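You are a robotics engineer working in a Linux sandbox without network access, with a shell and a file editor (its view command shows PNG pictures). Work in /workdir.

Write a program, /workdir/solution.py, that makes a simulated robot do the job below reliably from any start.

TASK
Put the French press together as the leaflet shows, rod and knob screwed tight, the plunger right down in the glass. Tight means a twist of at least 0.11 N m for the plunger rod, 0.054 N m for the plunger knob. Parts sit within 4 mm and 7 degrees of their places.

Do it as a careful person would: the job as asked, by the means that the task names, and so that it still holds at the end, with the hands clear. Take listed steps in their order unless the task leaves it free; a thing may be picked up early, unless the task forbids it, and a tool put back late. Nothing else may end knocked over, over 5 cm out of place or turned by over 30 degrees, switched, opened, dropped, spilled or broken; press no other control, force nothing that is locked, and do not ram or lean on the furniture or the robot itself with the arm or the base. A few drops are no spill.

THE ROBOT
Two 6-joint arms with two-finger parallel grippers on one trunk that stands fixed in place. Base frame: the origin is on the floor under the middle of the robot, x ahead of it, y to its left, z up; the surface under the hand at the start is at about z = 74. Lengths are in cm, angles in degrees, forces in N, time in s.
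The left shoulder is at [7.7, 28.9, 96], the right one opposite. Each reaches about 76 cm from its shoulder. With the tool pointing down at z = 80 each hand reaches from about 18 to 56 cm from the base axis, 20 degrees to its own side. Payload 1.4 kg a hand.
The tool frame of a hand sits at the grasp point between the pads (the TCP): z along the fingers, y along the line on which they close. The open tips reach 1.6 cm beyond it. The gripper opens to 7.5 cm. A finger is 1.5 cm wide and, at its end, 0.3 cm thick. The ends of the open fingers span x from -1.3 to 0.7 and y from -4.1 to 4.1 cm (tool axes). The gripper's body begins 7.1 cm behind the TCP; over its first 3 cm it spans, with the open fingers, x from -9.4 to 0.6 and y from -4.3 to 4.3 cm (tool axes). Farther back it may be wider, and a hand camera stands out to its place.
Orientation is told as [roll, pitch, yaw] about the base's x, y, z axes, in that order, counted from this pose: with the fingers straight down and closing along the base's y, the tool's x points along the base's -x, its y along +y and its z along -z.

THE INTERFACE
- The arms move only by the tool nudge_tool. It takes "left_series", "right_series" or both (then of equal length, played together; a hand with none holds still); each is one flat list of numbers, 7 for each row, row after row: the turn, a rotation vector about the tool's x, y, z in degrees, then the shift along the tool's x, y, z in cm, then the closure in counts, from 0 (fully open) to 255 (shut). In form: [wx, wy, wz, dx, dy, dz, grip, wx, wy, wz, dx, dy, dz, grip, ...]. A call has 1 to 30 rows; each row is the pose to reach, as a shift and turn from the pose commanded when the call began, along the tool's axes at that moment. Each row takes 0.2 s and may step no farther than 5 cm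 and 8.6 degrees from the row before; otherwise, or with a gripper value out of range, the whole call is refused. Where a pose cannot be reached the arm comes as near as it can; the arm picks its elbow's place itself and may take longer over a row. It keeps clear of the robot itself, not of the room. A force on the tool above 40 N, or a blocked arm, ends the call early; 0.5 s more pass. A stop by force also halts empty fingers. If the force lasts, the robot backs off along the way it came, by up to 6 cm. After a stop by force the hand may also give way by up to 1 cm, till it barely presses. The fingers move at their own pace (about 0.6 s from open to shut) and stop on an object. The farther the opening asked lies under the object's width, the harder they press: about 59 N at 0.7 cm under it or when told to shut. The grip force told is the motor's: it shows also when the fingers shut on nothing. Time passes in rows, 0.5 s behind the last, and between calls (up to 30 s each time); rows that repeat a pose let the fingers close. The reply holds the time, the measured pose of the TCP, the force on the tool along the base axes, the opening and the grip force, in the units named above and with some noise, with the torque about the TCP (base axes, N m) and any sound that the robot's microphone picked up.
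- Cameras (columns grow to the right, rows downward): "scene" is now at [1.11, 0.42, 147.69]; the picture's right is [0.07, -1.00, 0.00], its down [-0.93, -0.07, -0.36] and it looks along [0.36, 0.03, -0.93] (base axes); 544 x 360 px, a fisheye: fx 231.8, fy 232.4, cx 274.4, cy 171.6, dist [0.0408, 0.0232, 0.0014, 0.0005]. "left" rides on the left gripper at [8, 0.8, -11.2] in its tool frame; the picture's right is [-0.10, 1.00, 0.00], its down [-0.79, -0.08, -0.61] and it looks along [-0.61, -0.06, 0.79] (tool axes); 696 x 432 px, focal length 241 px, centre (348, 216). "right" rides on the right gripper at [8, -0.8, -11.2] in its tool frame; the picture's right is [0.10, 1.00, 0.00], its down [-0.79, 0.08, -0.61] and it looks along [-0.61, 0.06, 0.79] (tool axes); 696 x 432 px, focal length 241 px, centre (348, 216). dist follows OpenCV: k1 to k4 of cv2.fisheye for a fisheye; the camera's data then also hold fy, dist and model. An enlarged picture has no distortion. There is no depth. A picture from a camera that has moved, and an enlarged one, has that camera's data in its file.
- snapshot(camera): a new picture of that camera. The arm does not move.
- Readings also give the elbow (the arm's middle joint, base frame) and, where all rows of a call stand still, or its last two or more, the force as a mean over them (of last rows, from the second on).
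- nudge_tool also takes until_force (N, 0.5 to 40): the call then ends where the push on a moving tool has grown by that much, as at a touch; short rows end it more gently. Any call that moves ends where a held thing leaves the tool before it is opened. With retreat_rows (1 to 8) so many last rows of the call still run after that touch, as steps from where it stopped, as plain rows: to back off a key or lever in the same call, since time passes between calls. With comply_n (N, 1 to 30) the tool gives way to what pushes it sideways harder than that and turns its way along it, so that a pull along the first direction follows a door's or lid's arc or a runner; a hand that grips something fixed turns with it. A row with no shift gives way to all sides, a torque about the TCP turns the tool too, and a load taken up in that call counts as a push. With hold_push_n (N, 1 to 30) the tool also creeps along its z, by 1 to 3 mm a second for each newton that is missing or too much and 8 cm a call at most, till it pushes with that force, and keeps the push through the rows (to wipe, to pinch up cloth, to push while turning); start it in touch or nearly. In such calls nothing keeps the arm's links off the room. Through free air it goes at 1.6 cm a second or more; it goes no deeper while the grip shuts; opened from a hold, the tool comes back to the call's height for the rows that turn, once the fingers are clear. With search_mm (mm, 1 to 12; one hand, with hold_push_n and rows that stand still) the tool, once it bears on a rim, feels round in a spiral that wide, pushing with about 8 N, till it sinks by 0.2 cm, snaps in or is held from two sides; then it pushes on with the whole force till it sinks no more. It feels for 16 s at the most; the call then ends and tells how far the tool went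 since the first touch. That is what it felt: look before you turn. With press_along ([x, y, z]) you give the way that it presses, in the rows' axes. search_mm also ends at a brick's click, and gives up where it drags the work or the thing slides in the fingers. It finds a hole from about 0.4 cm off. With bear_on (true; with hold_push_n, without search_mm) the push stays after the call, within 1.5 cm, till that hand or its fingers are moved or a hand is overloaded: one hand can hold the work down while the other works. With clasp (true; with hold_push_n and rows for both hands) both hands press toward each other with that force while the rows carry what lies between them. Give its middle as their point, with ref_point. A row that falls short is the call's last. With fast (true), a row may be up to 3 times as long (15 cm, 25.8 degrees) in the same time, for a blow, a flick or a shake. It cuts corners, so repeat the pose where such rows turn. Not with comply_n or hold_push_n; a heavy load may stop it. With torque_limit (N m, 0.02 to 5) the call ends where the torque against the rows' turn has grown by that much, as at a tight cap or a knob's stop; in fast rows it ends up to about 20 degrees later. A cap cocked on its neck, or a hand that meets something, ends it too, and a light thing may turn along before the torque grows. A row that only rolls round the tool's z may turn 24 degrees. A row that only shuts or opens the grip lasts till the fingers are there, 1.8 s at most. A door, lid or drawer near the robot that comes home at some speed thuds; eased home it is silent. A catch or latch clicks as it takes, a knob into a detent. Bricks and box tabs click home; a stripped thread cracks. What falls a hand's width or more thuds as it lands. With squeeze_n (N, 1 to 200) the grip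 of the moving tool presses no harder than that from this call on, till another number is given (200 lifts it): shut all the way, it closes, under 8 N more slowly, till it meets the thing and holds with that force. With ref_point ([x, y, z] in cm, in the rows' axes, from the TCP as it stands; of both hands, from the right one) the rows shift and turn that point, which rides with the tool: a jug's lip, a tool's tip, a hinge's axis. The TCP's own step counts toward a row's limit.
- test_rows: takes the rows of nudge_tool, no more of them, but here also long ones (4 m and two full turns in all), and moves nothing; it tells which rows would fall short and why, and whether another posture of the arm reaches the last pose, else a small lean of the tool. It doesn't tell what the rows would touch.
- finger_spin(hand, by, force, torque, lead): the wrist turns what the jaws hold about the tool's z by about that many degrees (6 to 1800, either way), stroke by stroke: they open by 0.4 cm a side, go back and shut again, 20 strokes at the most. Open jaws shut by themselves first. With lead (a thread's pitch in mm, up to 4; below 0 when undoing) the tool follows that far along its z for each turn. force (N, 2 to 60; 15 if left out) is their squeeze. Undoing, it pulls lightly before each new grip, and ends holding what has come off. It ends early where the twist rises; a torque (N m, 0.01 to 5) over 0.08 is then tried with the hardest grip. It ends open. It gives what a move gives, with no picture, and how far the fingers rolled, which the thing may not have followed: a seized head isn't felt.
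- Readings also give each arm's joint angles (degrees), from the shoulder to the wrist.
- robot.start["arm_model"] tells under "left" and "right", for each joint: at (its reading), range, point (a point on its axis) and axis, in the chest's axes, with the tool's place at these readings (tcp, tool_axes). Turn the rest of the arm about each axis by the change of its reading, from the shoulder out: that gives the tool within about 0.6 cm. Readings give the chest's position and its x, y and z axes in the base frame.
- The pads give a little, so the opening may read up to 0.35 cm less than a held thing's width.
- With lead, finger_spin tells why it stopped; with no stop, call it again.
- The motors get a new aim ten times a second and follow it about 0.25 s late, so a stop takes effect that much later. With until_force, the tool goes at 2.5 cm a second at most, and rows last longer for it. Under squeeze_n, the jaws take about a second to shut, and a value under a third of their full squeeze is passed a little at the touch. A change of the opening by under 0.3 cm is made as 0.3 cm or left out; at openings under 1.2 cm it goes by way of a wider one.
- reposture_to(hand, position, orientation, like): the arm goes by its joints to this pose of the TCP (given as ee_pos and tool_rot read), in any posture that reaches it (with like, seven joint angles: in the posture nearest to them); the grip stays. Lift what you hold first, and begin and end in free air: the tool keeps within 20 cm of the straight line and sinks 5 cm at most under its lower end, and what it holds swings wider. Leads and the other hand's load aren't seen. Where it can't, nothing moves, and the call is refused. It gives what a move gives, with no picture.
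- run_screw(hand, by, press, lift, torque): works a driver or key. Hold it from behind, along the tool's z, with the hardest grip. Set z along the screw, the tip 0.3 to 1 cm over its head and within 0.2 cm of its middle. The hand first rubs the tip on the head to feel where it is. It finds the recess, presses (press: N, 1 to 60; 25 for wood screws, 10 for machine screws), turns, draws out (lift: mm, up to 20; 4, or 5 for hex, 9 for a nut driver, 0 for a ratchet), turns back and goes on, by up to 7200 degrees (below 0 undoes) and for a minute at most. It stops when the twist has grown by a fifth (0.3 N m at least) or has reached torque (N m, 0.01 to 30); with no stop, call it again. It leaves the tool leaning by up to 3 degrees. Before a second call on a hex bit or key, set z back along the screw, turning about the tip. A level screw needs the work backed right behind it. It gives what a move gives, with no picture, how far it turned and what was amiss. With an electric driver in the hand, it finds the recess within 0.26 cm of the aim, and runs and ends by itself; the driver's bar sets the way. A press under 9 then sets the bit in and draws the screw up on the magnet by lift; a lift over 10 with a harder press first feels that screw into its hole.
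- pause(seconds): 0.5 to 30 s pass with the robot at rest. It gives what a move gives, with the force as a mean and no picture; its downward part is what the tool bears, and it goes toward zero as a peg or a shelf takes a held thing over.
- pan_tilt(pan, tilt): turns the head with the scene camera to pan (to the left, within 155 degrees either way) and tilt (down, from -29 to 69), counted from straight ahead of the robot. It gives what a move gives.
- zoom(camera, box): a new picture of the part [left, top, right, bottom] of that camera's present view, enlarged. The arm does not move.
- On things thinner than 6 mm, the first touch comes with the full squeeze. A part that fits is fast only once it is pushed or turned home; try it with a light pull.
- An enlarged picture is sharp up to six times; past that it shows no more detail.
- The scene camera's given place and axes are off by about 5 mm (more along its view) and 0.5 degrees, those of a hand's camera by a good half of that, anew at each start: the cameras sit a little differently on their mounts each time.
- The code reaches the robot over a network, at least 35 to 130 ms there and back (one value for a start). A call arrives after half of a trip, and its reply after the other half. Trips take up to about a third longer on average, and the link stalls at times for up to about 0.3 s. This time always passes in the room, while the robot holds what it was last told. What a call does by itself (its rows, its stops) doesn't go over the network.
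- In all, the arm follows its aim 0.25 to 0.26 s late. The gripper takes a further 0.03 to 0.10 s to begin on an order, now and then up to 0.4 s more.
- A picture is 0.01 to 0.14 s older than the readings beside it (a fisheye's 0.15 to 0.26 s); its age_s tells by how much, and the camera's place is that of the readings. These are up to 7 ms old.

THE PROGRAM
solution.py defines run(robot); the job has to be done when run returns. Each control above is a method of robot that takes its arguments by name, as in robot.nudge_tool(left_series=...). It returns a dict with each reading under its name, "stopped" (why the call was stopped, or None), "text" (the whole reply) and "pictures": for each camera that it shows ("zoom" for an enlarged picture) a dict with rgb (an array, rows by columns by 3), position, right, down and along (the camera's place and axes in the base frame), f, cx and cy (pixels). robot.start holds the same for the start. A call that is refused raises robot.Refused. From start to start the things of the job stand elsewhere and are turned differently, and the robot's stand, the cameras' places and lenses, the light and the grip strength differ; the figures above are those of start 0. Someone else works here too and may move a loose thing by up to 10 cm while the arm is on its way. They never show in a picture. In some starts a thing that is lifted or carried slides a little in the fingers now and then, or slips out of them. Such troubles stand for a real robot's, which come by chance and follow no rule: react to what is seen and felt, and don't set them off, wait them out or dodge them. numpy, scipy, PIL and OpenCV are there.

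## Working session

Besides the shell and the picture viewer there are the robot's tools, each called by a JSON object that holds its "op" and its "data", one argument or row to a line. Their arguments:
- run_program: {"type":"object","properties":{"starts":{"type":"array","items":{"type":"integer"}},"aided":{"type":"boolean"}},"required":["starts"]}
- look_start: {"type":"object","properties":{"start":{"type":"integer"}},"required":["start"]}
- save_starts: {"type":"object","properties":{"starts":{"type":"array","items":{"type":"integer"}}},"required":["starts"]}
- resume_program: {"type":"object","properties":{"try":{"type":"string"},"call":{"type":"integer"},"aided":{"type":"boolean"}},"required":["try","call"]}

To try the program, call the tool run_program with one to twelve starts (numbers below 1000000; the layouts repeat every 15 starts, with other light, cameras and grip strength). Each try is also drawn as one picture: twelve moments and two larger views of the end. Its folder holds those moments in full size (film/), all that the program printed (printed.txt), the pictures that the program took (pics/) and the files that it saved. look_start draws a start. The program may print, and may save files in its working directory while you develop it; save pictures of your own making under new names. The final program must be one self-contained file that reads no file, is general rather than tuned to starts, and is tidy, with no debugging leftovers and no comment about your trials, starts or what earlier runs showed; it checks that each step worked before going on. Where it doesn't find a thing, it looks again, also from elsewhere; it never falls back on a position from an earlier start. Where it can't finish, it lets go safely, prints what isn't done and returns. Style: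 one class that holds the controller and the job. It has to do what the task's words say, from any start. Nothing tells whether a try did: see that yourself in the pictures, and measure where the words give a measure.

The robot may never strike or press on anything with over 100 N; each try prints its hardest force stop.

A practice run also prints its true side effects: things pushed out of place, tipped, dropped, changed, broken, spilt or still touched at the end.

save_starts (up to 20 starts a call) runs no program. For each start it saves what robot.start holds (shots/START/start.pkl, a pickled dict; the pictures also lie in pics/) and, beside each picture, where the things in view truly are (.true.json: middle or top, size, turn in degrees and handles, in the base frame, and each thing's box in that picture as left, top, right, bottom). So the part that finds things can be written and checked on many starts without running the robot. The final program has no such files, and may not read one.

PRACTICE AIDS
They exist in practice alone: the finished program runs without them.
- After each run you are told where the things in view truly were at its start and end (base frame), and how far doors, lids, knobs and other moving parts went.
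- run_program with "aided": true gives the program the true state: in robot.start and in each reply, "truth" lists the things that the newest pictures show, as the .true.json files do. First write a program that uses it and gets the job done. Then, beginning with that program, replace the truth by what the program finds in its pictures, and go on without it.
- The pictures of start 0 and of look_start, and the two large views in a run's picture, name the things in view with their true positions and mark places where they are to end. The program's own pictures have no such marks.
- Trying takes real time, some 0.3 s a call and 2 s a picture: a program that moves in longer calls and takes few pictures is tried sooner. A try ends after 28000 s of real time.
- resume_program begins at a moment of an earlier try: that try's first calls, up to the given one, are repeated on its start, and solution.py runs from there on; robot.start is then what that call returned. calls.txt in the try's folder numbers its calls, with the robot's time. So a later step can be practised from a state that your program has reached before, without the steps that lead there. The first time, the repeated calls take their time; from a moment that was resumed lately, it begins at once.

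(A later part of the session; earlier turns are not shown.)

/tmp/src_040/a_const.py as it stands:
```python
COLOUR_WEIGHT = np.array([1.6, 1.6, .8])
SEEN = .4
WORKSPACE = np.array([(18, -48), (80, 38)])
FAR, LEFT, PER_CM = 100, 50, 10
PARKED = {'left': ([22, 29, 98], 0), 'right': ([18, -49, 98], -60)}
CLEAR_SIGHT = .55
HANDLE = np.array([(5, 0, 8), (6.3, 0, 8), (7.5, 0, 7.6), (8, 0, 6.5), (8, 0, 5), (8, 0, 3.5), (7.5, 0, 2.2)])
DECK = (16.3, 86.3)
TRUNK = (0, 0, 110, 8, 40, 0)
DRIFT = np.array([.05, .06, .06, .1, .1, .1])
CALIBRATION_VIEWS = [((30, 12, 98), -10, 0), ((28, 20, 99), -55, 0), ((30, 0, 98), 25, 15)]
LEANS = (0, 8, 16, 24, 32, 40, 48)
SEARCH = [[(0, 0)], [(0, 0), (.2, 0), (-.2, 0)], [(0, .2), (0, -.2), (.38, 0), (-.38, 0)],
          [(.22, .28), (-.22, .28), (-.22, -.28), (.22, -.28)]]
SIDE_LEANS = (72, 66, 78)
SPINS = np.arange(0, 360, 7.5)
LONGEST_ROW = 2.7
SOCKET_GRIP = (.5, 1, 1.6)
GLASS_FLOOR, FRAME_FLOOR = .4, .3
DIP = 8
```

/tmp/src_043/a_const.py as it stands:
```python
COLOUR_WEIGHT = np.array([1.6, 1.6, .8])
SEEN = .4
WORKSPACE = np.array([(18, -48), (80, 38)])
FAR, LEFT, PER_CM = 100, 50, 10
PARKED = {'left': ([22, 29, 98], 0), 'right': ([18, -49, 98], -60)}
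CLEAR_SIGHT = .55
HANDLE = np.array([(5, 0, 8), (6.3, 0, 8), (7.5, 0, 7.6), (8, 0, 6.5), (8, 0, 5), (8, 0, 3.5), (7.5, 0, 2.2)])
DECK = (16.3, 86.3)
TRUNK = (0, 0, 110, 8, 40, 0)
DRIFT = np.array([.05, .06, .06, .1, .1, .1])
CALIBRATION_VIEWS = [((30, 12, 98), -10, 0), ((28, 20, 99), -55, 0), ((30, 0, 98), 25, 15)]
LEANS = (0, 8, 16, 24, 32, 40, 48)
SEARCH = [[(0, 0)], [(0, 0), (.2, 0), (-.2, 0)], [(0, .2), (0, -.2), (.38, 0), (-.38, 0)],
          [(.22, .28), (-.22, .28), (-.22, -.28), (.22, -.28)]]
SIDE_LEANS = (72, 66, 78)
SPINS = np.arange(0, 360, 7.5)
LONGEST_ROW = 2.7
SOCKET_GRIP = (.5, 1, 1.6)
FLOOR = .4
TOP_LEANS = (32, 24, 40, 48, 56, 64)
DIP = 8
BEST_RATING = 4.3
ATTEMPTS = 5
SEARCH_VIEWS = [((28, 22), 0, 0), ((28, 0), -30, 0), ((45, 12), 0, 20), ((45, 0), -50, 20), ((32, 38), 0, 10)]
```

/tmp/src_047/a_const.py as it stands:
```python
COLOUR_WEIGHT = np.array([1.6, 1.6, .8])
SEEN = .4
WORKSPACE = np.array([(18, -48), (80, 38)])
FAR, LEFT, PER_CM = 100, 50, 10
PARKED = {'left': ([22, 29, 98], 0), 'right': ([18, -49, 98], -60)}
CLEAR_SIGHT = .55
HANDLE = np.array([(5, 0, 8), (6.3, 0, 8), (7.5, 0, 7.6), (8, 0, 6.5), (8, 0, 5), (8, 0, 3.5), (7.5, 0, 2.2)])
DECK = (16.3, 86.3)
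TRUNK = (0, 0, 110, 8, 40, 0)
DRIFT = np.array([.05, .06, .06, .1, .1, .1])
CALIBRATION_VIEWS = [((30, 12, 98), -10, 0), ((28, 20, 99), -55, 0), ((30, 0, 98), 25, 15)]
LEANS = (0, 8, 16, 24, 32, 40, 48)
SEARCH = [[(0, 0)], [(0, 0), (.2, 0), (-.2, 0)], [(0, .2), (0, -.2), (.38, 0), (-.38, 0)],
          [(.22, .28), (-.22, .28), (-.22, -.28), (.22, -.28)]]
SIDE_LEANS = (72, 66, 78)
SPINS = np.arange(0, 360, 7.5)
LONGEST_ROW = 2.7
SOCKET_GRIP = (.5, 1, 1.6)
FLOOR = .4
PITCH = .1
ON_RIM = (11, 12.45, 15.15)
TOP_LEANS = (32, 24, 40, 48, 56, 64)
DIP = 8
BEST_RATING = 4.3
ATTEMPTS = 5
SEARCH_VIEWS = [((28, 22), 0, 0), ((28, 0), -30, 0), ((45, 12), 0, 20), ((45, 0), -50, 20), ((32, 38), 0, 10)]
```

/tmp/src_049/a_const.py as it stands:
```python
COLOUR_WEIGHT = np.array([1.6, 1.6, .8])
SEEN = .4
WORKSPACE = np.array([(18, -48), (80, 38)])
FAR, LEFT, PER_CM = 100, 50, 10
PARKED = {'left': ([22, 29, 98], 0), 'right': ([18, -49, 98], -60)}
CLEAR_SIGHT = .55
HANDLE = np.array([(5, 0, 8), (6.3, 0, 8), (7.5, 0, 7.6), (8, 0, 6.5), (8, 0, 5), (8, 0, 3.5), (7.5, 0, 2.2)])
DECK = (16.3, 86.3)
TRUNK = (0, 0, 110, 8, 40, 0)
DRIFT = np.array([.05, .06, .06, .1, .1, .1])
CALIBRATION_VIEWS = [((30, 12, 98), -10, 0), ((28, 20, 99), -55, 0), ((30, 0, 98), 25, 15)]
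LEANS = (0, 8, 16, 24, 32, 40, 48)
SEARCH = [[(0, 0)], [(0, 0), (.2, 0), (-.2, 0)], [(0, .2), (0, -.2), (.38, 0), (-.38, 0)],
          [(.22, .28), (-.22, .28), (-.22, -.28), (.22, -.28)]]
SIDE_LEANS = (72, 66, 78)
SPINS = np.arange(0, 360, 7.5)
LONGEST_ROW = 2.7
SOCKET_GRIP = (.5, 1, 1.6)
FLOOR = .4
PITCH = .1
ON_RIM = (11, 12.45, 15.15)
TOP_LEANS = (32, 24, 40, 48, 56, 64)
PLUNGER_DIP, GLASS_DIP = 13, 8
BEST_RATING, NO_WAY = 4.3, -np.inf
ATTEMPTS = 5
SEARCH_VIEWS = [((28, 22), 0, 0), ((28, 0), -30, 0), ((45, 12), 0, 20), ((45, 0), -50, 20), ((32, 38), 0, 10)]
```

```bash
cd /workdir; wc -l src/*.py; ls runs | tail -5; cat src/a_const.py
```

```text
   27 src/a_const.py
   22 src/a_geo.py
  177 src/a_kin.py
   50 src/a_parts.py
  166 src/a_pic.py
  348 src/b_est.py
  397 src/c_mot.py
  649 src/d_job.py
 1836 total
047_start12
047_start13
047_start14
048_start10
049_start10
COLOUR_WEIGHT = np.array([1.6, 1.6, .8])
SEEN = .4
STEEP = .8
WORKSPACE = np.array([(18, -56), (80, 38)])
FAR, LEFT, PER_CM = 100, 50, 10
PARKED = {'left': ([22, 29, 98], 0), 'right': ([18, -49, 98], -60)}
CLEAR_SIGHT = .55
HANDLE = np.array([(5, 0, 8), (6.3, 0, 8), (7.5, 0, 7.6), (8, 0, 6.5), (8, 0, 5), (8, 0, 3.5), (7.5, 0, 2.2)])
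DECK = (16.3, 86.3)
TRUNK = (0, 0, 110, 8, 40, 0)
DRIFT = np.array([.05, .06, .06, .1, .1, .1])
CALIBRATION_VIEWS = [((30, 12, 98), -10, 0), ((28, 20, 99), -55, 0), ((30, 0, 98), 25, 15)]
LEANS = (0, 8, 16, 24, 32, 40, 48)
SEARCH = [[(0, 0)], [(0, 0), (.2, 0), (-.2, 0)], [(0, .2), (0, -.2), (.38, 0), (-.38, 0)],
          [(.22, .28), (-.22, .28), (-.22, -.28), (.22, -.28)]]
SIDE_LEANS = (72, 66, 78)
SPINS = np.arange(0, 360, 7.5)
LONGEST_ROW = 2.7
SOCKET_GRIP = (.5, 1, 1.6)
FLOOR = .4
PITCH = .1
ON_RIM = (11, 12.45, 15.15)
TOP_LEANS = (32, 24, 40, 48, 56, 64)
PLUNGER_DIP, GLASS_DIP = 13, 8
BEST_RATING, NO_WAY = 4.3, -np.inf
ATTEMPTS = 5
SEARCH_VIEWS = [((28, 22), 0, 0), ((28, 0), -30, 0), ((45, 12), 0, 20), ((45, 0), -50, 20), ((32, 38), 0, 10)]
```

```bash
cd /workdir; cat src/d_job.py | head -420
```

```text
    # ---- Handling parts

    def hold(self, part, lean):
        """The tool's pose in the frame of a part that it grips with this lean."""
        tips, depth, _ = part.grip
        height = tips + (1.6 - depth) * np.cos(np.radians(lean)) + .4 * np.sin(np.radians(lean))
        return tool_pose([0, part.wall, height], 0, lean) @ shift([.05, 0, -depth])

    def gape(self, part):
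        return min(part.grip[2] + 1.8, OPEN)

    def way_out(self, part, hold):
        """Poses from a hold to where the open fingers are clear of the part, in the part's frame."""
        way = [0, 0, max(part.height - part.grip[0] + 1.5, 3)]
        if hold[2, 2] > -.62:
            way = [0, 0, 1.5] - (part.radius + 2.5) * unit(hold[:3, 2] * [1, 1, 0])
        return shift(np.outer([0, .5, 1], way)) @ hold

    def spot(self, position, beside=(), rises=(0, 3), dip=0):
        """A site: the hand has to bring a foot to these rises over the position, close to the parts beside."""
        return Record(position=position, rises=rises, beside=list(beside), dip=dip)

    def site(self, base, lowest, dip=0):
        """The site over a base, down to a height over its foot."""
        top = self.place(base) + [0, 0, base.height]
        return self.spot(top, self.group(self.root(base)), (lowest - base.height, 2.5), dip)

    def ratings(self, arm, part, hold, site, spins=SPINS):
        """How good each turn of a hold about the site is for the work there; -inf if it won't do."""
        holds = np.array([*lifted(self.way_out(part, hold), site.rises[0]), lifted(hold, site.rises[-1]),
                          lifted(turn(1, site.dip) @ hold, site.rises[-1])][:4 + bool(site.dip)])
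        tools = shift(site.position) @ turn(2, spins) @ holds[:, None]
        ignore = site.beside + self.group(self.root(part)) + self.arms
        around, under = self.clearance(arm, tools.reshape(-1, 4, 4), self.gape(part), ignore, laden=False)
        room = np.where(under > -.1, around, -9).reshape(len(holds), -1).min(0)
        q, spare = self.postures(arm, tools)
        cramp = np.maximum(12 - spare, 0).sum(-1).max(0)
        cramp += .5 * np.maximum(55 - q[..., 2], 0).max(0)
        merit = np.minimum(room, 3) + np.minimum(room, 1.3) - .12 * cramp - .006 * abs(q[0, :, 5])
        return np.where(room > .5, merit, NO_WAY)

    def choose_grip(self, part, leans, site):
        """The best arm and hold to take the part with and bring it to the site, and their merit."""
        best = Record(merit=NO_WAY)
        for arm in self.arms:
            for lean in leans:
                hold = self.hold(part, lean)
                merits = self.ratings(arm, part, hold, self.spot(self.place(part)))
                merit = merits.max() - .07 * abs(lean - leans[0])
                if merit + BEST_RATING > best.merit:
                    merit += self.ratings(arm, part, shift(self.offset(part, self.root(part))) @ hold, site).max()
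                    if merit > best.merit:
                        best = Record(merit=merit, arm=arm, hold=turn(2, SPINS[merits.argmax()]) @ hold)
        return best

    def look(self, arm, part):
        """Update all from the hand's camera, and insist on the part being about where it should."""
        pic = self.hand_picture(arm)
        score = self.observe(pic, self.standing(), part)[part.name]
        if not score > CLEAR_SIGHT:
            pics = [self.scene_picture(self.place(part)), pic]
            score = np.fmax(score, self.best_scores(pics, self.standing(), part)[part.name])
        if score <= SEEN + .05:
            raise Trouble('the %s is not where it was' % part.name)

    def approach(self, arm, part, hold):
        """Bring the open fingers nearly to a hold on the part."""
        for other in self.arms:
            if other is not arm:
                self.park(other)
        _, near, clear = self.way_out(part, hold)
        self.grip(arm, self.gape(part))
        self.travel(arm, shift(self.place(part)) @ clear)
        arm.way_back = self.pose(arm)
        self.look(arm, part)
        self.settle(arm, shift(self.place(part)) @ clear, .3)
        self.move(arm, shift(self.place(part)) @ near, speed=6)

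    def close_on(self, arm, part, hold, force):
        self.look(arm, part)
        self.settle(arm, shift(self.place(part)) @ hold)
        self.grip(arm, 0, force)
        if abs(arm.opening - part.grip[2]) > .45:
            raise Trouble('the fingers did not close on the %s' % part.name)

    def pick(self, arm, part, hold, force):
        """Take the part, and with it all that it is joined to, and lift it."""
        self.approach(arm, part, hold)
        self.close_on(arm, part, hold, force)
        tool, root = self.pose(arm), self.root(part)
        height = tool[2, 3] - self.place(root)[2]
        heading = heading_of(tool)
        T = inverse(tool) @ shift(self.place(root)) @ turn(2, heading)
        T[1, 3] -= (T @ [0, part.wall, height, 1])[1]
        self.hang(root, arm, T, [.7, 1, 0, .12, .04, .08], height)
        if root is self.frame:
            self.handle -= heading
        arm.held, arm.gripped = root, part
        foot = self.place(root)[2]
        for _ in range(3):
            arm.way_back = lifted(self.pose(arm), foot + 3 - self.place(root)[2])
            self.move(arm, arm.way_back, speed=6)
            self.see_load(arm)
            if self.place(root)[2] > foot + 2:
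                break

    def take(self, part, leans, force, base, lowest, dip=0):
        """Get the part into a hand that can bring it to the base; returns that arm and the site."""
        def best_grip():
            return self.choose_grip(part, leans, self.site(base, lowest, dip))

        self.insist(part, base)
        site = self.site(base, lowest, dip)
        for arm in self.arms:
            if arm.held is self.root(part) and self.ratings(arm, arm.gripped, self.present_hold(arm), site).max() > NO_WAY:
                return arm, site
        self.empty_hands()
        self.make_room([part, base], lambda: best_grip().merit)
        grip = best_grip()
        self.pick(grip.arm, part, grip.hold, force)
        return grip.arm, self.site(base, lowest, dip)

    def insist(self, *parts):
        for part in parts:
            if not self.root(part).found:
                raise Trouble('the %s is nowhere to be seen' % part.name)

    def present_hold(self, arm):
        return inverse(self.pose(arm.held)) @ self.pose(arm)

    def release(self, arm, part):
        self.grip(arm, self.gape(part))
        arm.held = None

    def withdraw(self, arm, part):
        """Take the open fingers off the part."""
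        self.move(arm, self.way_out(part, self.pose(arm))[-1], speed=8)
        arm.way_back = None

    def carry_to(self, arm, site, spin=None):
        """Bring the load upright over the site."""
        hold = self.present_hold(arm)
        if spin is None:
            merits = self.ratings(arm, arm.gripped, hold, site)
            if merits.max() == NO_WAY:
                raise Trouble('the %s cannot be brought to its place' % arm.held.name)
            spin = SPINS[merits.argmax()]
        self.travel(arm, shift(site.position) @ turn(2, spin) @ lifted(hold, site.rises[-1]))
        arm.way_back = self.pose(arm)
        self.see_load(arm)

    def aligned(self, arm, target, level=True):
        """The tool pose that puts the load's foot on the target's origin and, if asked, its axis."""
        now = self.pose(arm.held)
        turning = swing(now[:3, 2], target[:3, 2]) if level else np.eye(4)
        return shift(target[:3, 3]) @ turning @ shift(-now[:3, 3]) @ self.pose(arm)

    def see_load(self, arm):
        """Look at the standing parts and at how the load sits in the fingers."""
        pic = self.hand_picture(arm)
        self.observe(pic, self.standing())
        self.doubt(arm.held.slot, [.3, .6, 0, .05, .01, .05])
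        if not self.load_score(arm, [pic]) > CLEAR_SIGHT:
            if self.load_score(arm, self.views(self.place(arm.held), 8, arm)) <= CLEAR_SIGHT:
                raise Trouble('the %s has slipped' % arm.held.name)

    def load_score(self, arm, pics):
        return np.fmax.reduce(list(self.best_scores(pics, self.group(arm.held)).values()))

    def put_down(self, arm, position):
        part, gripped = arm.held, arm.gripped
        self.carry_to(arm, self.spot(position))
        self.move(arm, self.aligned(arm, shift(position + [0, 0, .6])), speed=6)
        self.glide(arm, self.aligned(arm, shift(position - [0, 0, .15]), False), 3)
        T = self.pose(part)
        self.release(arm, gripped)
        self.stand(part, np.r_[T[:2, 3], position[2]], .3)
        part.foot = position[2]
        if part is self.frame:
            self.handle += heading_of(T)
        self.withdraw(arm, gripped)
        self.look(arm, gripped)

    def free_spots(self, part):
        """Places on the table with room for the part, well apart, the roomiest and handiest first."""
        places = grid(np.arange(22, 60.), np.arange(-40, 31.), [TABLE])
        edge = self.room.free[places[:, 0].astype(int), places[:, 1].astype(int) + 60]
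        solids = [solid for other in self.standing() if self.root(other) is not part for solid in self.cylinders(other)]
        x, y, z, radius, half, _ = np.array(solids + self.handle_cylinders() * (part is not self.frame) + [TRUNK]).T
        gaps = np.hypot(places[:, :1] - x, places[:, 1:2] - y) - radius
        low = np.minimum(edge, gaps.min(1)) - part.radius - 5 * (part is self.frame)
        tall = gaps[:, z + half > TABLE + 6].min(1)
        score = np.minimum(low, 5) + .5 * np.minimum(tall, 14) - .15 * np.linalg.norm(places[:, :2] - [34, -4], axis=1)
        return best_apart(places, np.where(low < 1.2, NO_WAY, score), 5, 25)

    def empty_hands(self):
        for arm in self.arms:
            if arm.held is not None:
                spots, hold = self.free_spots(arm.held), self.present_hold(arm)
                merits = [self.ratings(arm, arm.gripped, hold, self.spot(spot)).max() for spot in spots]
                self.put_down(arm, spots[np.argmax(merits)])

    def stage(self, root, merit):
        """Move a standing part with its riders to the free place where merit() is best."""
        part, leans = root, LEANS
        if root is self.cross:
            part = next(part for part in (self.knob, self.rod, self.silver, root) if self.root(part) is root)
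        if root is self.glass:
            leans = SIDE_LEANS if self.cross.parent is root else LEANS + SIDE_LEANS
        rest, place, now, choices = root.rest, self.place(root), merit(), []
        for spot in self.free_spots(root):
            root.rest = shift(spot - place) @ rest
            choices.append((merit() - .03 * len(choices), spot))
        root.rest = rest
        for best, spot in sorted(choices, key=lambda choice: -choice[0]):
            if best <= now + .5:
                return
            grip = self.choose_grip(part, leans, self.spot(spot))
            if grip.merit > NO_WAY:
                self.pick(grip.arm, part, grip.hold, 30 if part is root else 200)
                return self.put_down(grip.arm, spot)

    def make_room(self, parts, merit):
        """If merit() shows no way to work with these parts, move them or their neighbours until it does."""
        def gap(root):
            return min(np.linalg.norm((self.place(root) - self.place(part))[:2]) for part in parts)

        loose = [part for part in self.standing() if part.parent is None and (part.foot == TABLE or not gap(part))]
        loose.sort(key=gap)
        while merit() == NO_WAY:
            if not loose:
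                raise Trouble('there is no room to work with the %s' % parts[0].name)
            self.stage(loose.pop(0), merit)

    # ---- Fitting parts

    def over(self, arm, base, height, level=True, dip=0):
        """The tool pose that holds the load's foot at a height over the base's, its far edge dipped."""
        target = self.pose(base) @ shift([0, 0, height])
        target[:3, :3] = motion(np.r_[dip * self.pose(arm)[:3, 1], 0, 0, 0])[:3, :3] @ target[:3, :3]
        return self.aligned(arm, target, level)

    def offset(self, part, base):
        return (inverse(self.pose(base)) @ self.pose(part))[:3, 3]

    def line_up(self, arm, base, dip=0):
        """Hold the load just over the tip or rim of the base."""
        for gap in 1.5, .6, .6, .6:
            self.settle(arm, self.over(arm, base, base.height + gap + .05 * dip, dip=dip))
            self.doubt(arm.held.slot, [.1, .3, 0, .02, .01, .02])
            self.doubt(self.root(base).slot, [0, 0, 0, .01 * dip, .01 * dip, 0])
            self.doubt(arm.zeros, DRIFT)
            scores = self.best_scores(self.views(self.place(arm.held), 5, arm), self.known(), base)
            for root in self.root(base), arm.held:
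                if np.fmax.reduce([scores[part.name] for part in self.group(root)]) <= SEEN:
                    raise Trouble('the %s is not where it was' % root.name)
            if gap < 1 and np.linalg.norm(self.offset(arm.held, base)[:2]) < .2:
                return

    def lower(self, arm, base, height, aside):
        """Bring the load straight down to a height over the base's foot; aside is back and across the hand."""
        start = self.pose(arm)
        goal = self.over(arm, base, height, False)
        goal[:2, 3] += np.array([[-start[1, 1], start[0, 1]], [start[0, 1], start[1, 1]]]) @ aside
        above = lifted(goal, start[2, 3] - goal[2, 3])
        steps = 6 + int(2 * abs(start[2, 3] - goal[2, 3]))
        self.jiggle(arm, between(above, goal, np.linspace(-2, steps, steps + 3).clip(0) / steps))
        return self.offset(arm.held, base)[2]

    def enter(self, arm, base):
        """Get the load started on the base's peg, trying around the place if need be."""
        tip = base.height - arm.held.recess
        for tries in SEARCH:
            self.line_up(arm, base)
            for aside in tries:
                if self.lower(arm, base, tip - .9, aside) < tip - .4:
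                    return
                self.glide(arm, self.over(arm, base, tip + .6, False), 3)
            self.doubt(self.root(base).slot, [0, 0, 0, .1, .1, 0])
        raise Trouble('the %s does not go onto the %s' % (arm.held.name, base.name))

    def dip_in(self, arm, base, dip, short):
        """Get the load started in the base's mouth: far edge first, aimed short of the middle, then upright.

        Where it meets the rim, the wrist gives way forward, and that centres it.
        """
        rim = base.height
        for more in (0, .15, .3, 0, .3):
            self.line_up(arm, base, dip)
            height = self.lower(arm, base, rim - 1.1, (short + more, 0))
            if height < rim - .05:
                self.glide(arm, self.over(arm, base, rim - 1.8), dip)
                if self.offset(arm.held, base)[2] < rim - 1:
                    return
            self.glide(arm, lifted(self.pose(arm), rim + 1.2 - self.offset(arm.held, base)[2]), 4)
            self.doubt(base.slot, [0, 0, 0, .3, .3, 0])
            self.doubt(arm.held.slot, [.4, 1.6, 0, 0, 0, 0])
        raise Trouble('the %s does not go into the %s' % (arm.held.name, base.name))

    def sink(self, arm, depth):
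        """Lower the load in short stretches, until it has gone that far or is held up."""
        start = self.pose(arm)
        for drop in np.linspace(0, depth, int(depth / 1.5) + 2)[1:]:
            goal = lifted(start, -drop)
            self.glide(arm, goal, 4)
            if self.place(arm)[2] > goal[2, 3] + .7:
                self.jiggle(arm, lifted(start, self.place(arm)[2] - start[2, 3])[None])
                return

    def mount(self, part, base, height, sigma=(0, 0, 0, 0, 0, 0)):
        self.hang(part, base, shift([0, 0, height]), sigma)
        self.doubt(self.root(base).slot, [0, 0, 0, .15, .15, 0])

    def fitted(self, part, base):
        """Whether the part was put on the base and shows there; if it has gone, it is looked for."""
        if part.parent is not base:
            return False
        point = self.place(part) + [0, 0, part.height / 2]
        if self.best_scores(self.views(point, 6), self.standing(), part)[part.name] <= SEEN:
            part.parent, part.found = None, False
            self.survey()
            self.search()
        return part.parent is base

    def slip_on(self, part, base, height):
        """Slip a part over the stud or the rod; height is that of its place over the base's foot."""
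        if self.fitted(part, base):
            return
        lowest = max(height + .45, base.height - part.grip[0] - 6.8)
        arm, site = self.take(part, LEANS, 30, base, lowest)
        self.carry_to(arm, site)
        self.enter(arm, base)
        self.sink(arm, max(self.offset(part, base)[2] - lowest, 0))
        tips = self.offset(part, base)[2] + part.grip[0]
        self.release(arm, part)
        self.mount(part, base, height, [0, 0, 0, 0, 0, .5 * (base is self.rod)])
        self.move(arm, lifted(self.pose(arm), base.height - tips + 2), speed=8)
        arm.way_back = None
        self.look(arm, part)

    def stroke_range(self, arm, part, hold, site):
        """The longest run of clockwise turns that a hold can make about a site."""
        spins = -np.arange(0, 720, 7.5)
        free = self.ratings(arm, part, hold, site, spins) > 1
        q = self.postures(arm, shift(site.position) @ turn(2, spins) @ hold)[0]
        free[1:] &= abs(np.diff(q, axis=0)).max(1) < 15
        labels, count = ndimage.label(free)
        return spins[labels == np.bincount(labels[free]).argmax()][:28] if count else spins[:0]

    def around(self, arm, axis, degrees):
        """Joint angles that turn the tool about an upright through the point axis."""
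        spins = np.linspace(0, degrees, max(int(abs(degrees) / 7), 10) + 2)[1:]
        return self.aim(arm, shift(axis) @ turn(2, spins) @ shift(-axis) @ self.pose(arm))

    def stroke(self, arm, part, degrees, press, torque=None):
        """Turn the gripped part clockwise while pressing on it; tells whether the twist reached the torque."""
        start, axis = self.pose(arm), self.place(part)
        self.jiggle(arm, np.array([start] * (1 + press // 10)), (0, press))
        stopped = self.follow(arm, self.around(arm, axis, -degrees), True, push=press, torque_limit=torque)
        if not stopped:
            self.jiggle(arm, np.array([self.pose(arm)] * (1 + press // 10)), (press, 0))
        self.doubt(self.cross.slot, np.array([0, 0, 0, 1, 1, 0]) * (.2 + .012 * press))
        return stopped

    def comes_along(self, arm):
        """Pull lightly, and see whether the stack follows the hand up."""
        start = self.pose(arm)
        self.move(arm, lifted(start, 3), speed=6, touching=True)
        half = (self.place(arm)[2] - start[2, 3]) / 2
        pics = self.views(self.place(self.cross) + [0, 0, 4], 12, arm)
        state = self.x.copy(), self.P.copy()
        self.x[self.cross.slot.stop - 1] += half
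        self.doubt(self.cross.slot, [1, 1, 0, .2, .2, half])
        self.best_scores(pics, self.group(self.cross))
        height = self.place(self.cross)[2] - TABLE
        self.x, self.P = state
        return height > 1.1 * half

    def start_thread(self, part, base):
        """Set the part on the threaded end of the base, make sure that it has caught, and give it a first turn."""
        if self.fitted(part, base):
            return
        arm, site = self.take(part, LEANS[2:], 200, base, base.height)
        spins = self.stroke_range(arm, part, self.present_hold(arm), site)
        if len(spins) < 4:
            self.set_out_cross()
            raise Trouble('there is no room to turn the %s' % part.name)
        for aside in sum(SEARCH, []):
            self.carry_to(arm, site, spins[0])
            self.line_up(arm, base)
            self.lower(arm, base, base.height - 1, aside)
            self.stroke(arm, base, 15, 4)
            seated = self.pose(arm)
            if self.comes_along(arm):
                break
        else:
            raise Trouble('the %s does not catch on the %s' % (part.name, base.name))
        self.move(arm, lifted(seated, .5), speed=4, touching=True)
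        self.glide(arm, seated, 2)
        self.stroke(arm, base, spins[0] - spins[-1] - 15, 4)
        self.release(arm, part)
        self.mount(part, base, base.height - .4, [1, 1, 0, 0, 0, .15])
        self.doubt(self.cross.slot, [0, 0, 0, .4, .4, 0])
        self.best_scores(self.views(self.place(part), 8, arm), self.standing(), part)
        self.look(arm, part)
        self.withdraw(arm, part)

    def choose_stroke(self, part, leans):
        """The arm, the first hold and the angle of the longest stroke that turns the part where it stands."""
        best, site = Record(merit=NO_WAY), self.spot(self.place(part), rises=(0,))
        for arm in self.arms:
            for lean in leans:
                hold = self.hold(part, lean)
                spins = self.stroke_range(arm, part, hold, site)
                if len(spins) > 2 and len(spins) - .2 * lean > best.merit:
                    best = Record(merit=len(spins) - .2 * lean, arm=arm, hold=turn(2, spins[0]) @ hold,
                                  sweep=spins[0] - spins[-1])
        return best
```

```bash
cd /workdir; sed -n 420,660p src/d_job.py
```

```text
    def screw_home(self, part, seat, twists):
        """Turn the part until each of the twists, pairs of press and torque, has been felt."""
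        self.insist(part)
        self.make_room([part], lambda: self.choose_stroke(part, LEANS[:4]).merit)
        grip = self.choose_stroke(part, LEANS[:4])
        arm = grip.arm
        self.approach(arm, part, grip.hold)
        felt = turned = 0
        while felt < len(twists):
            if turned > 11 * 360:
                raise Trouble('the %s does not come tight' % part.name)
            self.close_on(arm, part, grip.hold, 200)
            start, angle = self.pose(arm), min(grip.sweep, 45) if felt else grip.sweep
            felt = felt + 1 if self.stroke(arm, part, angle, *twists[felt]) else 0
            self.release(arm, part)
            self.x[part.slot.stop - 1] -= np.clip(self.offset(part, part.parent)[2] - seat, 0, PITCH * angle / 360)
            self.doubt(part.slot, [.2, .2, 0, 0, 0, .02])
            self.look(arm, part)
            turned += max(angle, 90)
            if felt < len(twists):
                back = screw(start @ inverse(self.pose(arm)))[2]
                self.follow(arm, self.around(arm, self.place(part), (back + 30) % 360 - 30))
        self.mount(part, part.parent, seat)
        self.withdraw(arm, part)

    def socket(self):
        return Record(**{**vars(self.rod), 'grip': SOCKET_GRIP})

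    def tighten_rod(self):
        """The fingers slip on the thin rod, so its socket is turned until the whole stack turns on the table."""
        socket = self.socket()
        grip = self.choose_stroke(socket, [55])
        if grip.merit > NO_WAY:
            self.approach(grip.arm, socket, grip.hold)
            self.close_on(grip.arm, socket, grip.hold, 200)
            self.stroke(grip.arm, socket, min(grip.sweep, 30), 21)
            self.release(grip.arm, socket)
            self.look(grip.arm, socket)
            self.withdraw(grip.arm, socket)

    def insert(self, part, leans, force, base, dip, short):
        """Take a part and sink it, with all that it is joined to, to the floor of the base."""
        root = self.root(part)
        arm, site = self.take(part, leans, force, base, FLOOR, dip)
        self.carry_to(arm, site)
        self.dip_in(arm, base, dip, short)
        for _ in range(3):
            self.sink(arm, self.offset(root, base)[2] - FLOOR + .3)
            height = self.offset(root, base)[2]
            if height < FLOOR + .6:
                break
            self.glide(arm, self.over(arm, base, height + .5), 3)
        if height > FLOOR + 2.5:
            raise Trouble('the %s sticks in the %s' % (root.name, base.name))
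        self.release(arm, part)
        self.mount(root, base, FLOOR, [0, 0, 0, 0, 0, .3])
        return arm

    def plunge(self):
        """Put the plunger into the glass, on whose rim the guard, lid and bush stay behind."""
        if self.cross.parent is not self.glass:
            arm = self.insert(self.knob, TOP_LEANS, 200, self.glass, PLUNGER_DIP, .5)
            for part, height in zip((self.guard, self.lid, self.bush), ON_RIM):
                self.mount(part, self.glass, height)
            self.look(arm, self.knob)
            self.withdraw(arm, self.knob)

    def frame_glass(self):
        if self.glass.parent is not self.frame:
            arm = self.insert(self.glass, SIDE_LEANS, 40, self.frame, GLASS_DIP, .2)
            self.withdraw(arm, self.glass)
            self.look(arm, self.glass)

    def check_seats(self):
        """Measure how high each loose member of the press sits, and shake them down if one is not home."""
        parts = [self.cross, self.guard, self.lid, self.bush]
        seats = [FLOOR, *ON_RIM]
        if self.glass.parent is self.frame:
            parts, seats = parts + [self.glass], seats + [FLOOR]
        self.park_both()
        self.best_scores([self.scene_picture(self.place(self.guard))], self.standing())
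        pics = self.views(self.place(self.guard), 7)
        for part, seat in zip(parts, seats):
            self.mount(part, part.parent, seat, [0, 0, 0, 0, 0, .4])
        scores = self.best_scores(pics, self.standing())
        gaps = [self.offset(part, part.parent)[2] - seat for part, seat in zip(parts, seats)]
        if max(gaps) > .45 or not all(scores[part.name] > SEEN for part in (self.knob, self.lid)):
            self.shake_down()
            raise Trouble('the parts of the press are not all home')

    def shake_down(self):
        """Hold the knob, rock it a little and press it down."""
        grip = self.choose_grip(self.knob, TOP_LEANS, self.spot(self.place(self.cross), self.group(self.root(self.knob))))
        if grip.merit > NO_WAY:
            arm = grip.arm
            self.approach(arm, self.knob, grip.hold)
            self.close_on(arm, self.knob, grip.hold, 200)
            self.jiggle(arm, shift(circle(.2, 0)) @ self.pose(arm), (0, 8))
            self.jiggle(arm, self.pose(arm)[None], (8, 0))
            self.release(arm, self.knob)
            self.withdraw(arm, self.knob)

    # ---- The job

    def back_off(self):
        """Find out what the hands still hold, and take them back to where they were last clear."""
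        for arm in self.arms:
            if arm.held is not None:
                self.grip(arm, 0)
                if abs(arm.opening - arm.gripped.grip[2]) > .45:
                    arm.held.found, arm.held.parent, arm.held = False, None, None
            if arm.way_back is not None:
                if arm.held is None:
                    self.grip(arm, arm.opening + 1.8)
                goal, arm.way_back = arm.way_back, None
                self.move(arm, goal, speed=6, touching=True)

    def attempt(self, step):
        """Do a step, and again from a fresh look if it goes wrong."""
        for count in range(ATTEMPTS):
            try:
                if count:
                    self.back_off()
                    self.survey()
                    self.search()
                return step()
            except self.troubles as trouble:
                print('Trouble: %s.' % trouble)
        raise Trouble('it went wrong %d times' % ATTEMPTS)

    def let_go(self):
        """Set down what the hands hold and take them away, as far as that can be done safely."""
        for action in self.back_off, self.empty_hands, self.lower_loads, self.park_both:
            try:
                action()
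            except self.troubles as trouble:
                print('Trouble while letting go: %s.' % trouble)

    def lower_loads(self):
        """Let down a load that could not be carried to a free place right where it is."""
        for arm in self.arms:
            if arm.held is not None:
                self.sink(arm, max(self.place(arm.held)[2] - TABLE, 0))
                self.stand(arm.held, self.place(arm.held), .5)
                self.release(arm, arm.gripped)
                self.withdraw(arm, arm.gripped)

    def prepare(self):
        self.robot.pan_tilt(pan=-6, tilt=58)
        self.view = self.robot.snapshot(camera='scene')['pictures']['scene']
        self.survey()
        for arm in self.arms:
            self.calibrate(arm)
        self.search()
        self.insist(*self.parts.values())

    def set_out_cross(self):
        """Put the cross plate where both hands can work on it with their fingers pointing down."""
        def merit():
            place = self.place(self.cross)
            reach = max(np.linalg.norm((place - shoulder(side))[:2]) for side in (1, -1))
            spot = self.spot(place + [0, 0, 2.55], self.group(self.cross), (0,))
            turns = [max(len(self.stroke_range(arm, part, self.hold(part, lean), spot)) for arm in self.arms)
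                     for part, lean in ((self.rod, 8), (self.socket(), 55))]
            room = max(self.ratings(arm, self.gold, self.hold(self.gold, 0), spot).max() for arm in self.arms)
            return (room + .1 * turns[0] + .7 * min(turns[1], 5) - .3 * max(reach - 38, 0) - .8 * max(reach - 46, 0)
                    - .7 * max(32 - place[0], 0))

        self.insist(self.cross)
        self.empty_hands()
        self.stage(self.cross, merit)

    def set_out_glass(self):
        """See to it that the plunger can be put into the glass and the glass into the frame."""
        def plunging():
            return self.choose_grip(self.knob, TOP_LEANS, self.site(self.glass, FLOOR, PLUNGER_DIP)).merit

        def framing():
            return self.choose_grip(self.glass, SIDE_LEANS, self.site(self.frame, FLOOR, GLASS_DIP)).merit

        def over_frame():
            site = self.site(self.frame, FLOOR, GLASS_DIP)
            return max(self.ratings(arm, self.glass, self.hold(self.glass, lean), site).max()
                       for arm in self.arms for lean in SIDE_LEANS)

        self.insist(self.cross, self.glass, self.frame)
        self.empty_hands()
        if over_frame() == NO_WAY:
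            self.stage(self.frame, over_frame)
        if plunging() < 7.3 or framing() < 6.5:
            self.stage(self.glass, lambda: max(plunging(), -20) + max(framing(), -10))

    def steps(self):
        cross, rod, knob = self.cross, self.rod, self.knob
        return [
            ('find the parts', self.prepare),
            ('set out the cross plate', self.set_out_cross),
            ('silver mesh onto the cross plate', lambda: self.slip_on(self.silver, cross, .8)),
            ('red spacer onto the silver mesh', lambda: self.slip_on(self.red, cross, 1.2)),
            ('gold mesh onto the red spacer', lambda: self.slip_on(self.gold, cross, 1.6)),
            ('spiral plate onto the gold mesh', lambda: self.slip_on(self.spiral, cross, 2)),
            ('rod onto the stud', lambda: self.start_thread(rod, cross)),
            ('screw the rod down', lambda: self.screw_home(rod, 2.55, [(12, .06), (12, .06)])),
            ('tighten the rod', self.tighten_rod),
            ('splash guard onto the rod', lambda: self.slip_on(self.guard, rod, 1.25)),
            ('lid onto the rod', lambda: self.slip_on(self.lid, rod, 2.7)),
            ('guide bush onto the rod', lambda: self.slip_on(self.bush, rod, 5.4)),
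            ('knob onto the rod', lambda: self.start_thread(knob, rod)),
            ('screw the knob tight', lambda: self.screw_home(knob, 15.85, [(8, .06), (26, .16), (26, .16)])),
            ('set out the glass', self.set_out_glass),
            ('plunger into the glass', self.plunge),
            ('glass into the frame', self.frame_glass),
            ('see that all is home', self.check_seats)]

    def run(self):
        steps = self.steps()
        for number, (name, step) in enumerate(steps):
            try:
                self.attempt(step)
            except Trouble as trouble:
                self.let_go()
                print('Stopped at "%s": %s.' % (name, trouble))
                print('Not done: %s.' % '; '.join(left for left, _ in steps[number:]))
                return
        print('The French press is put together.')


def run(robot):
    FrenchPress(robot).run()
```

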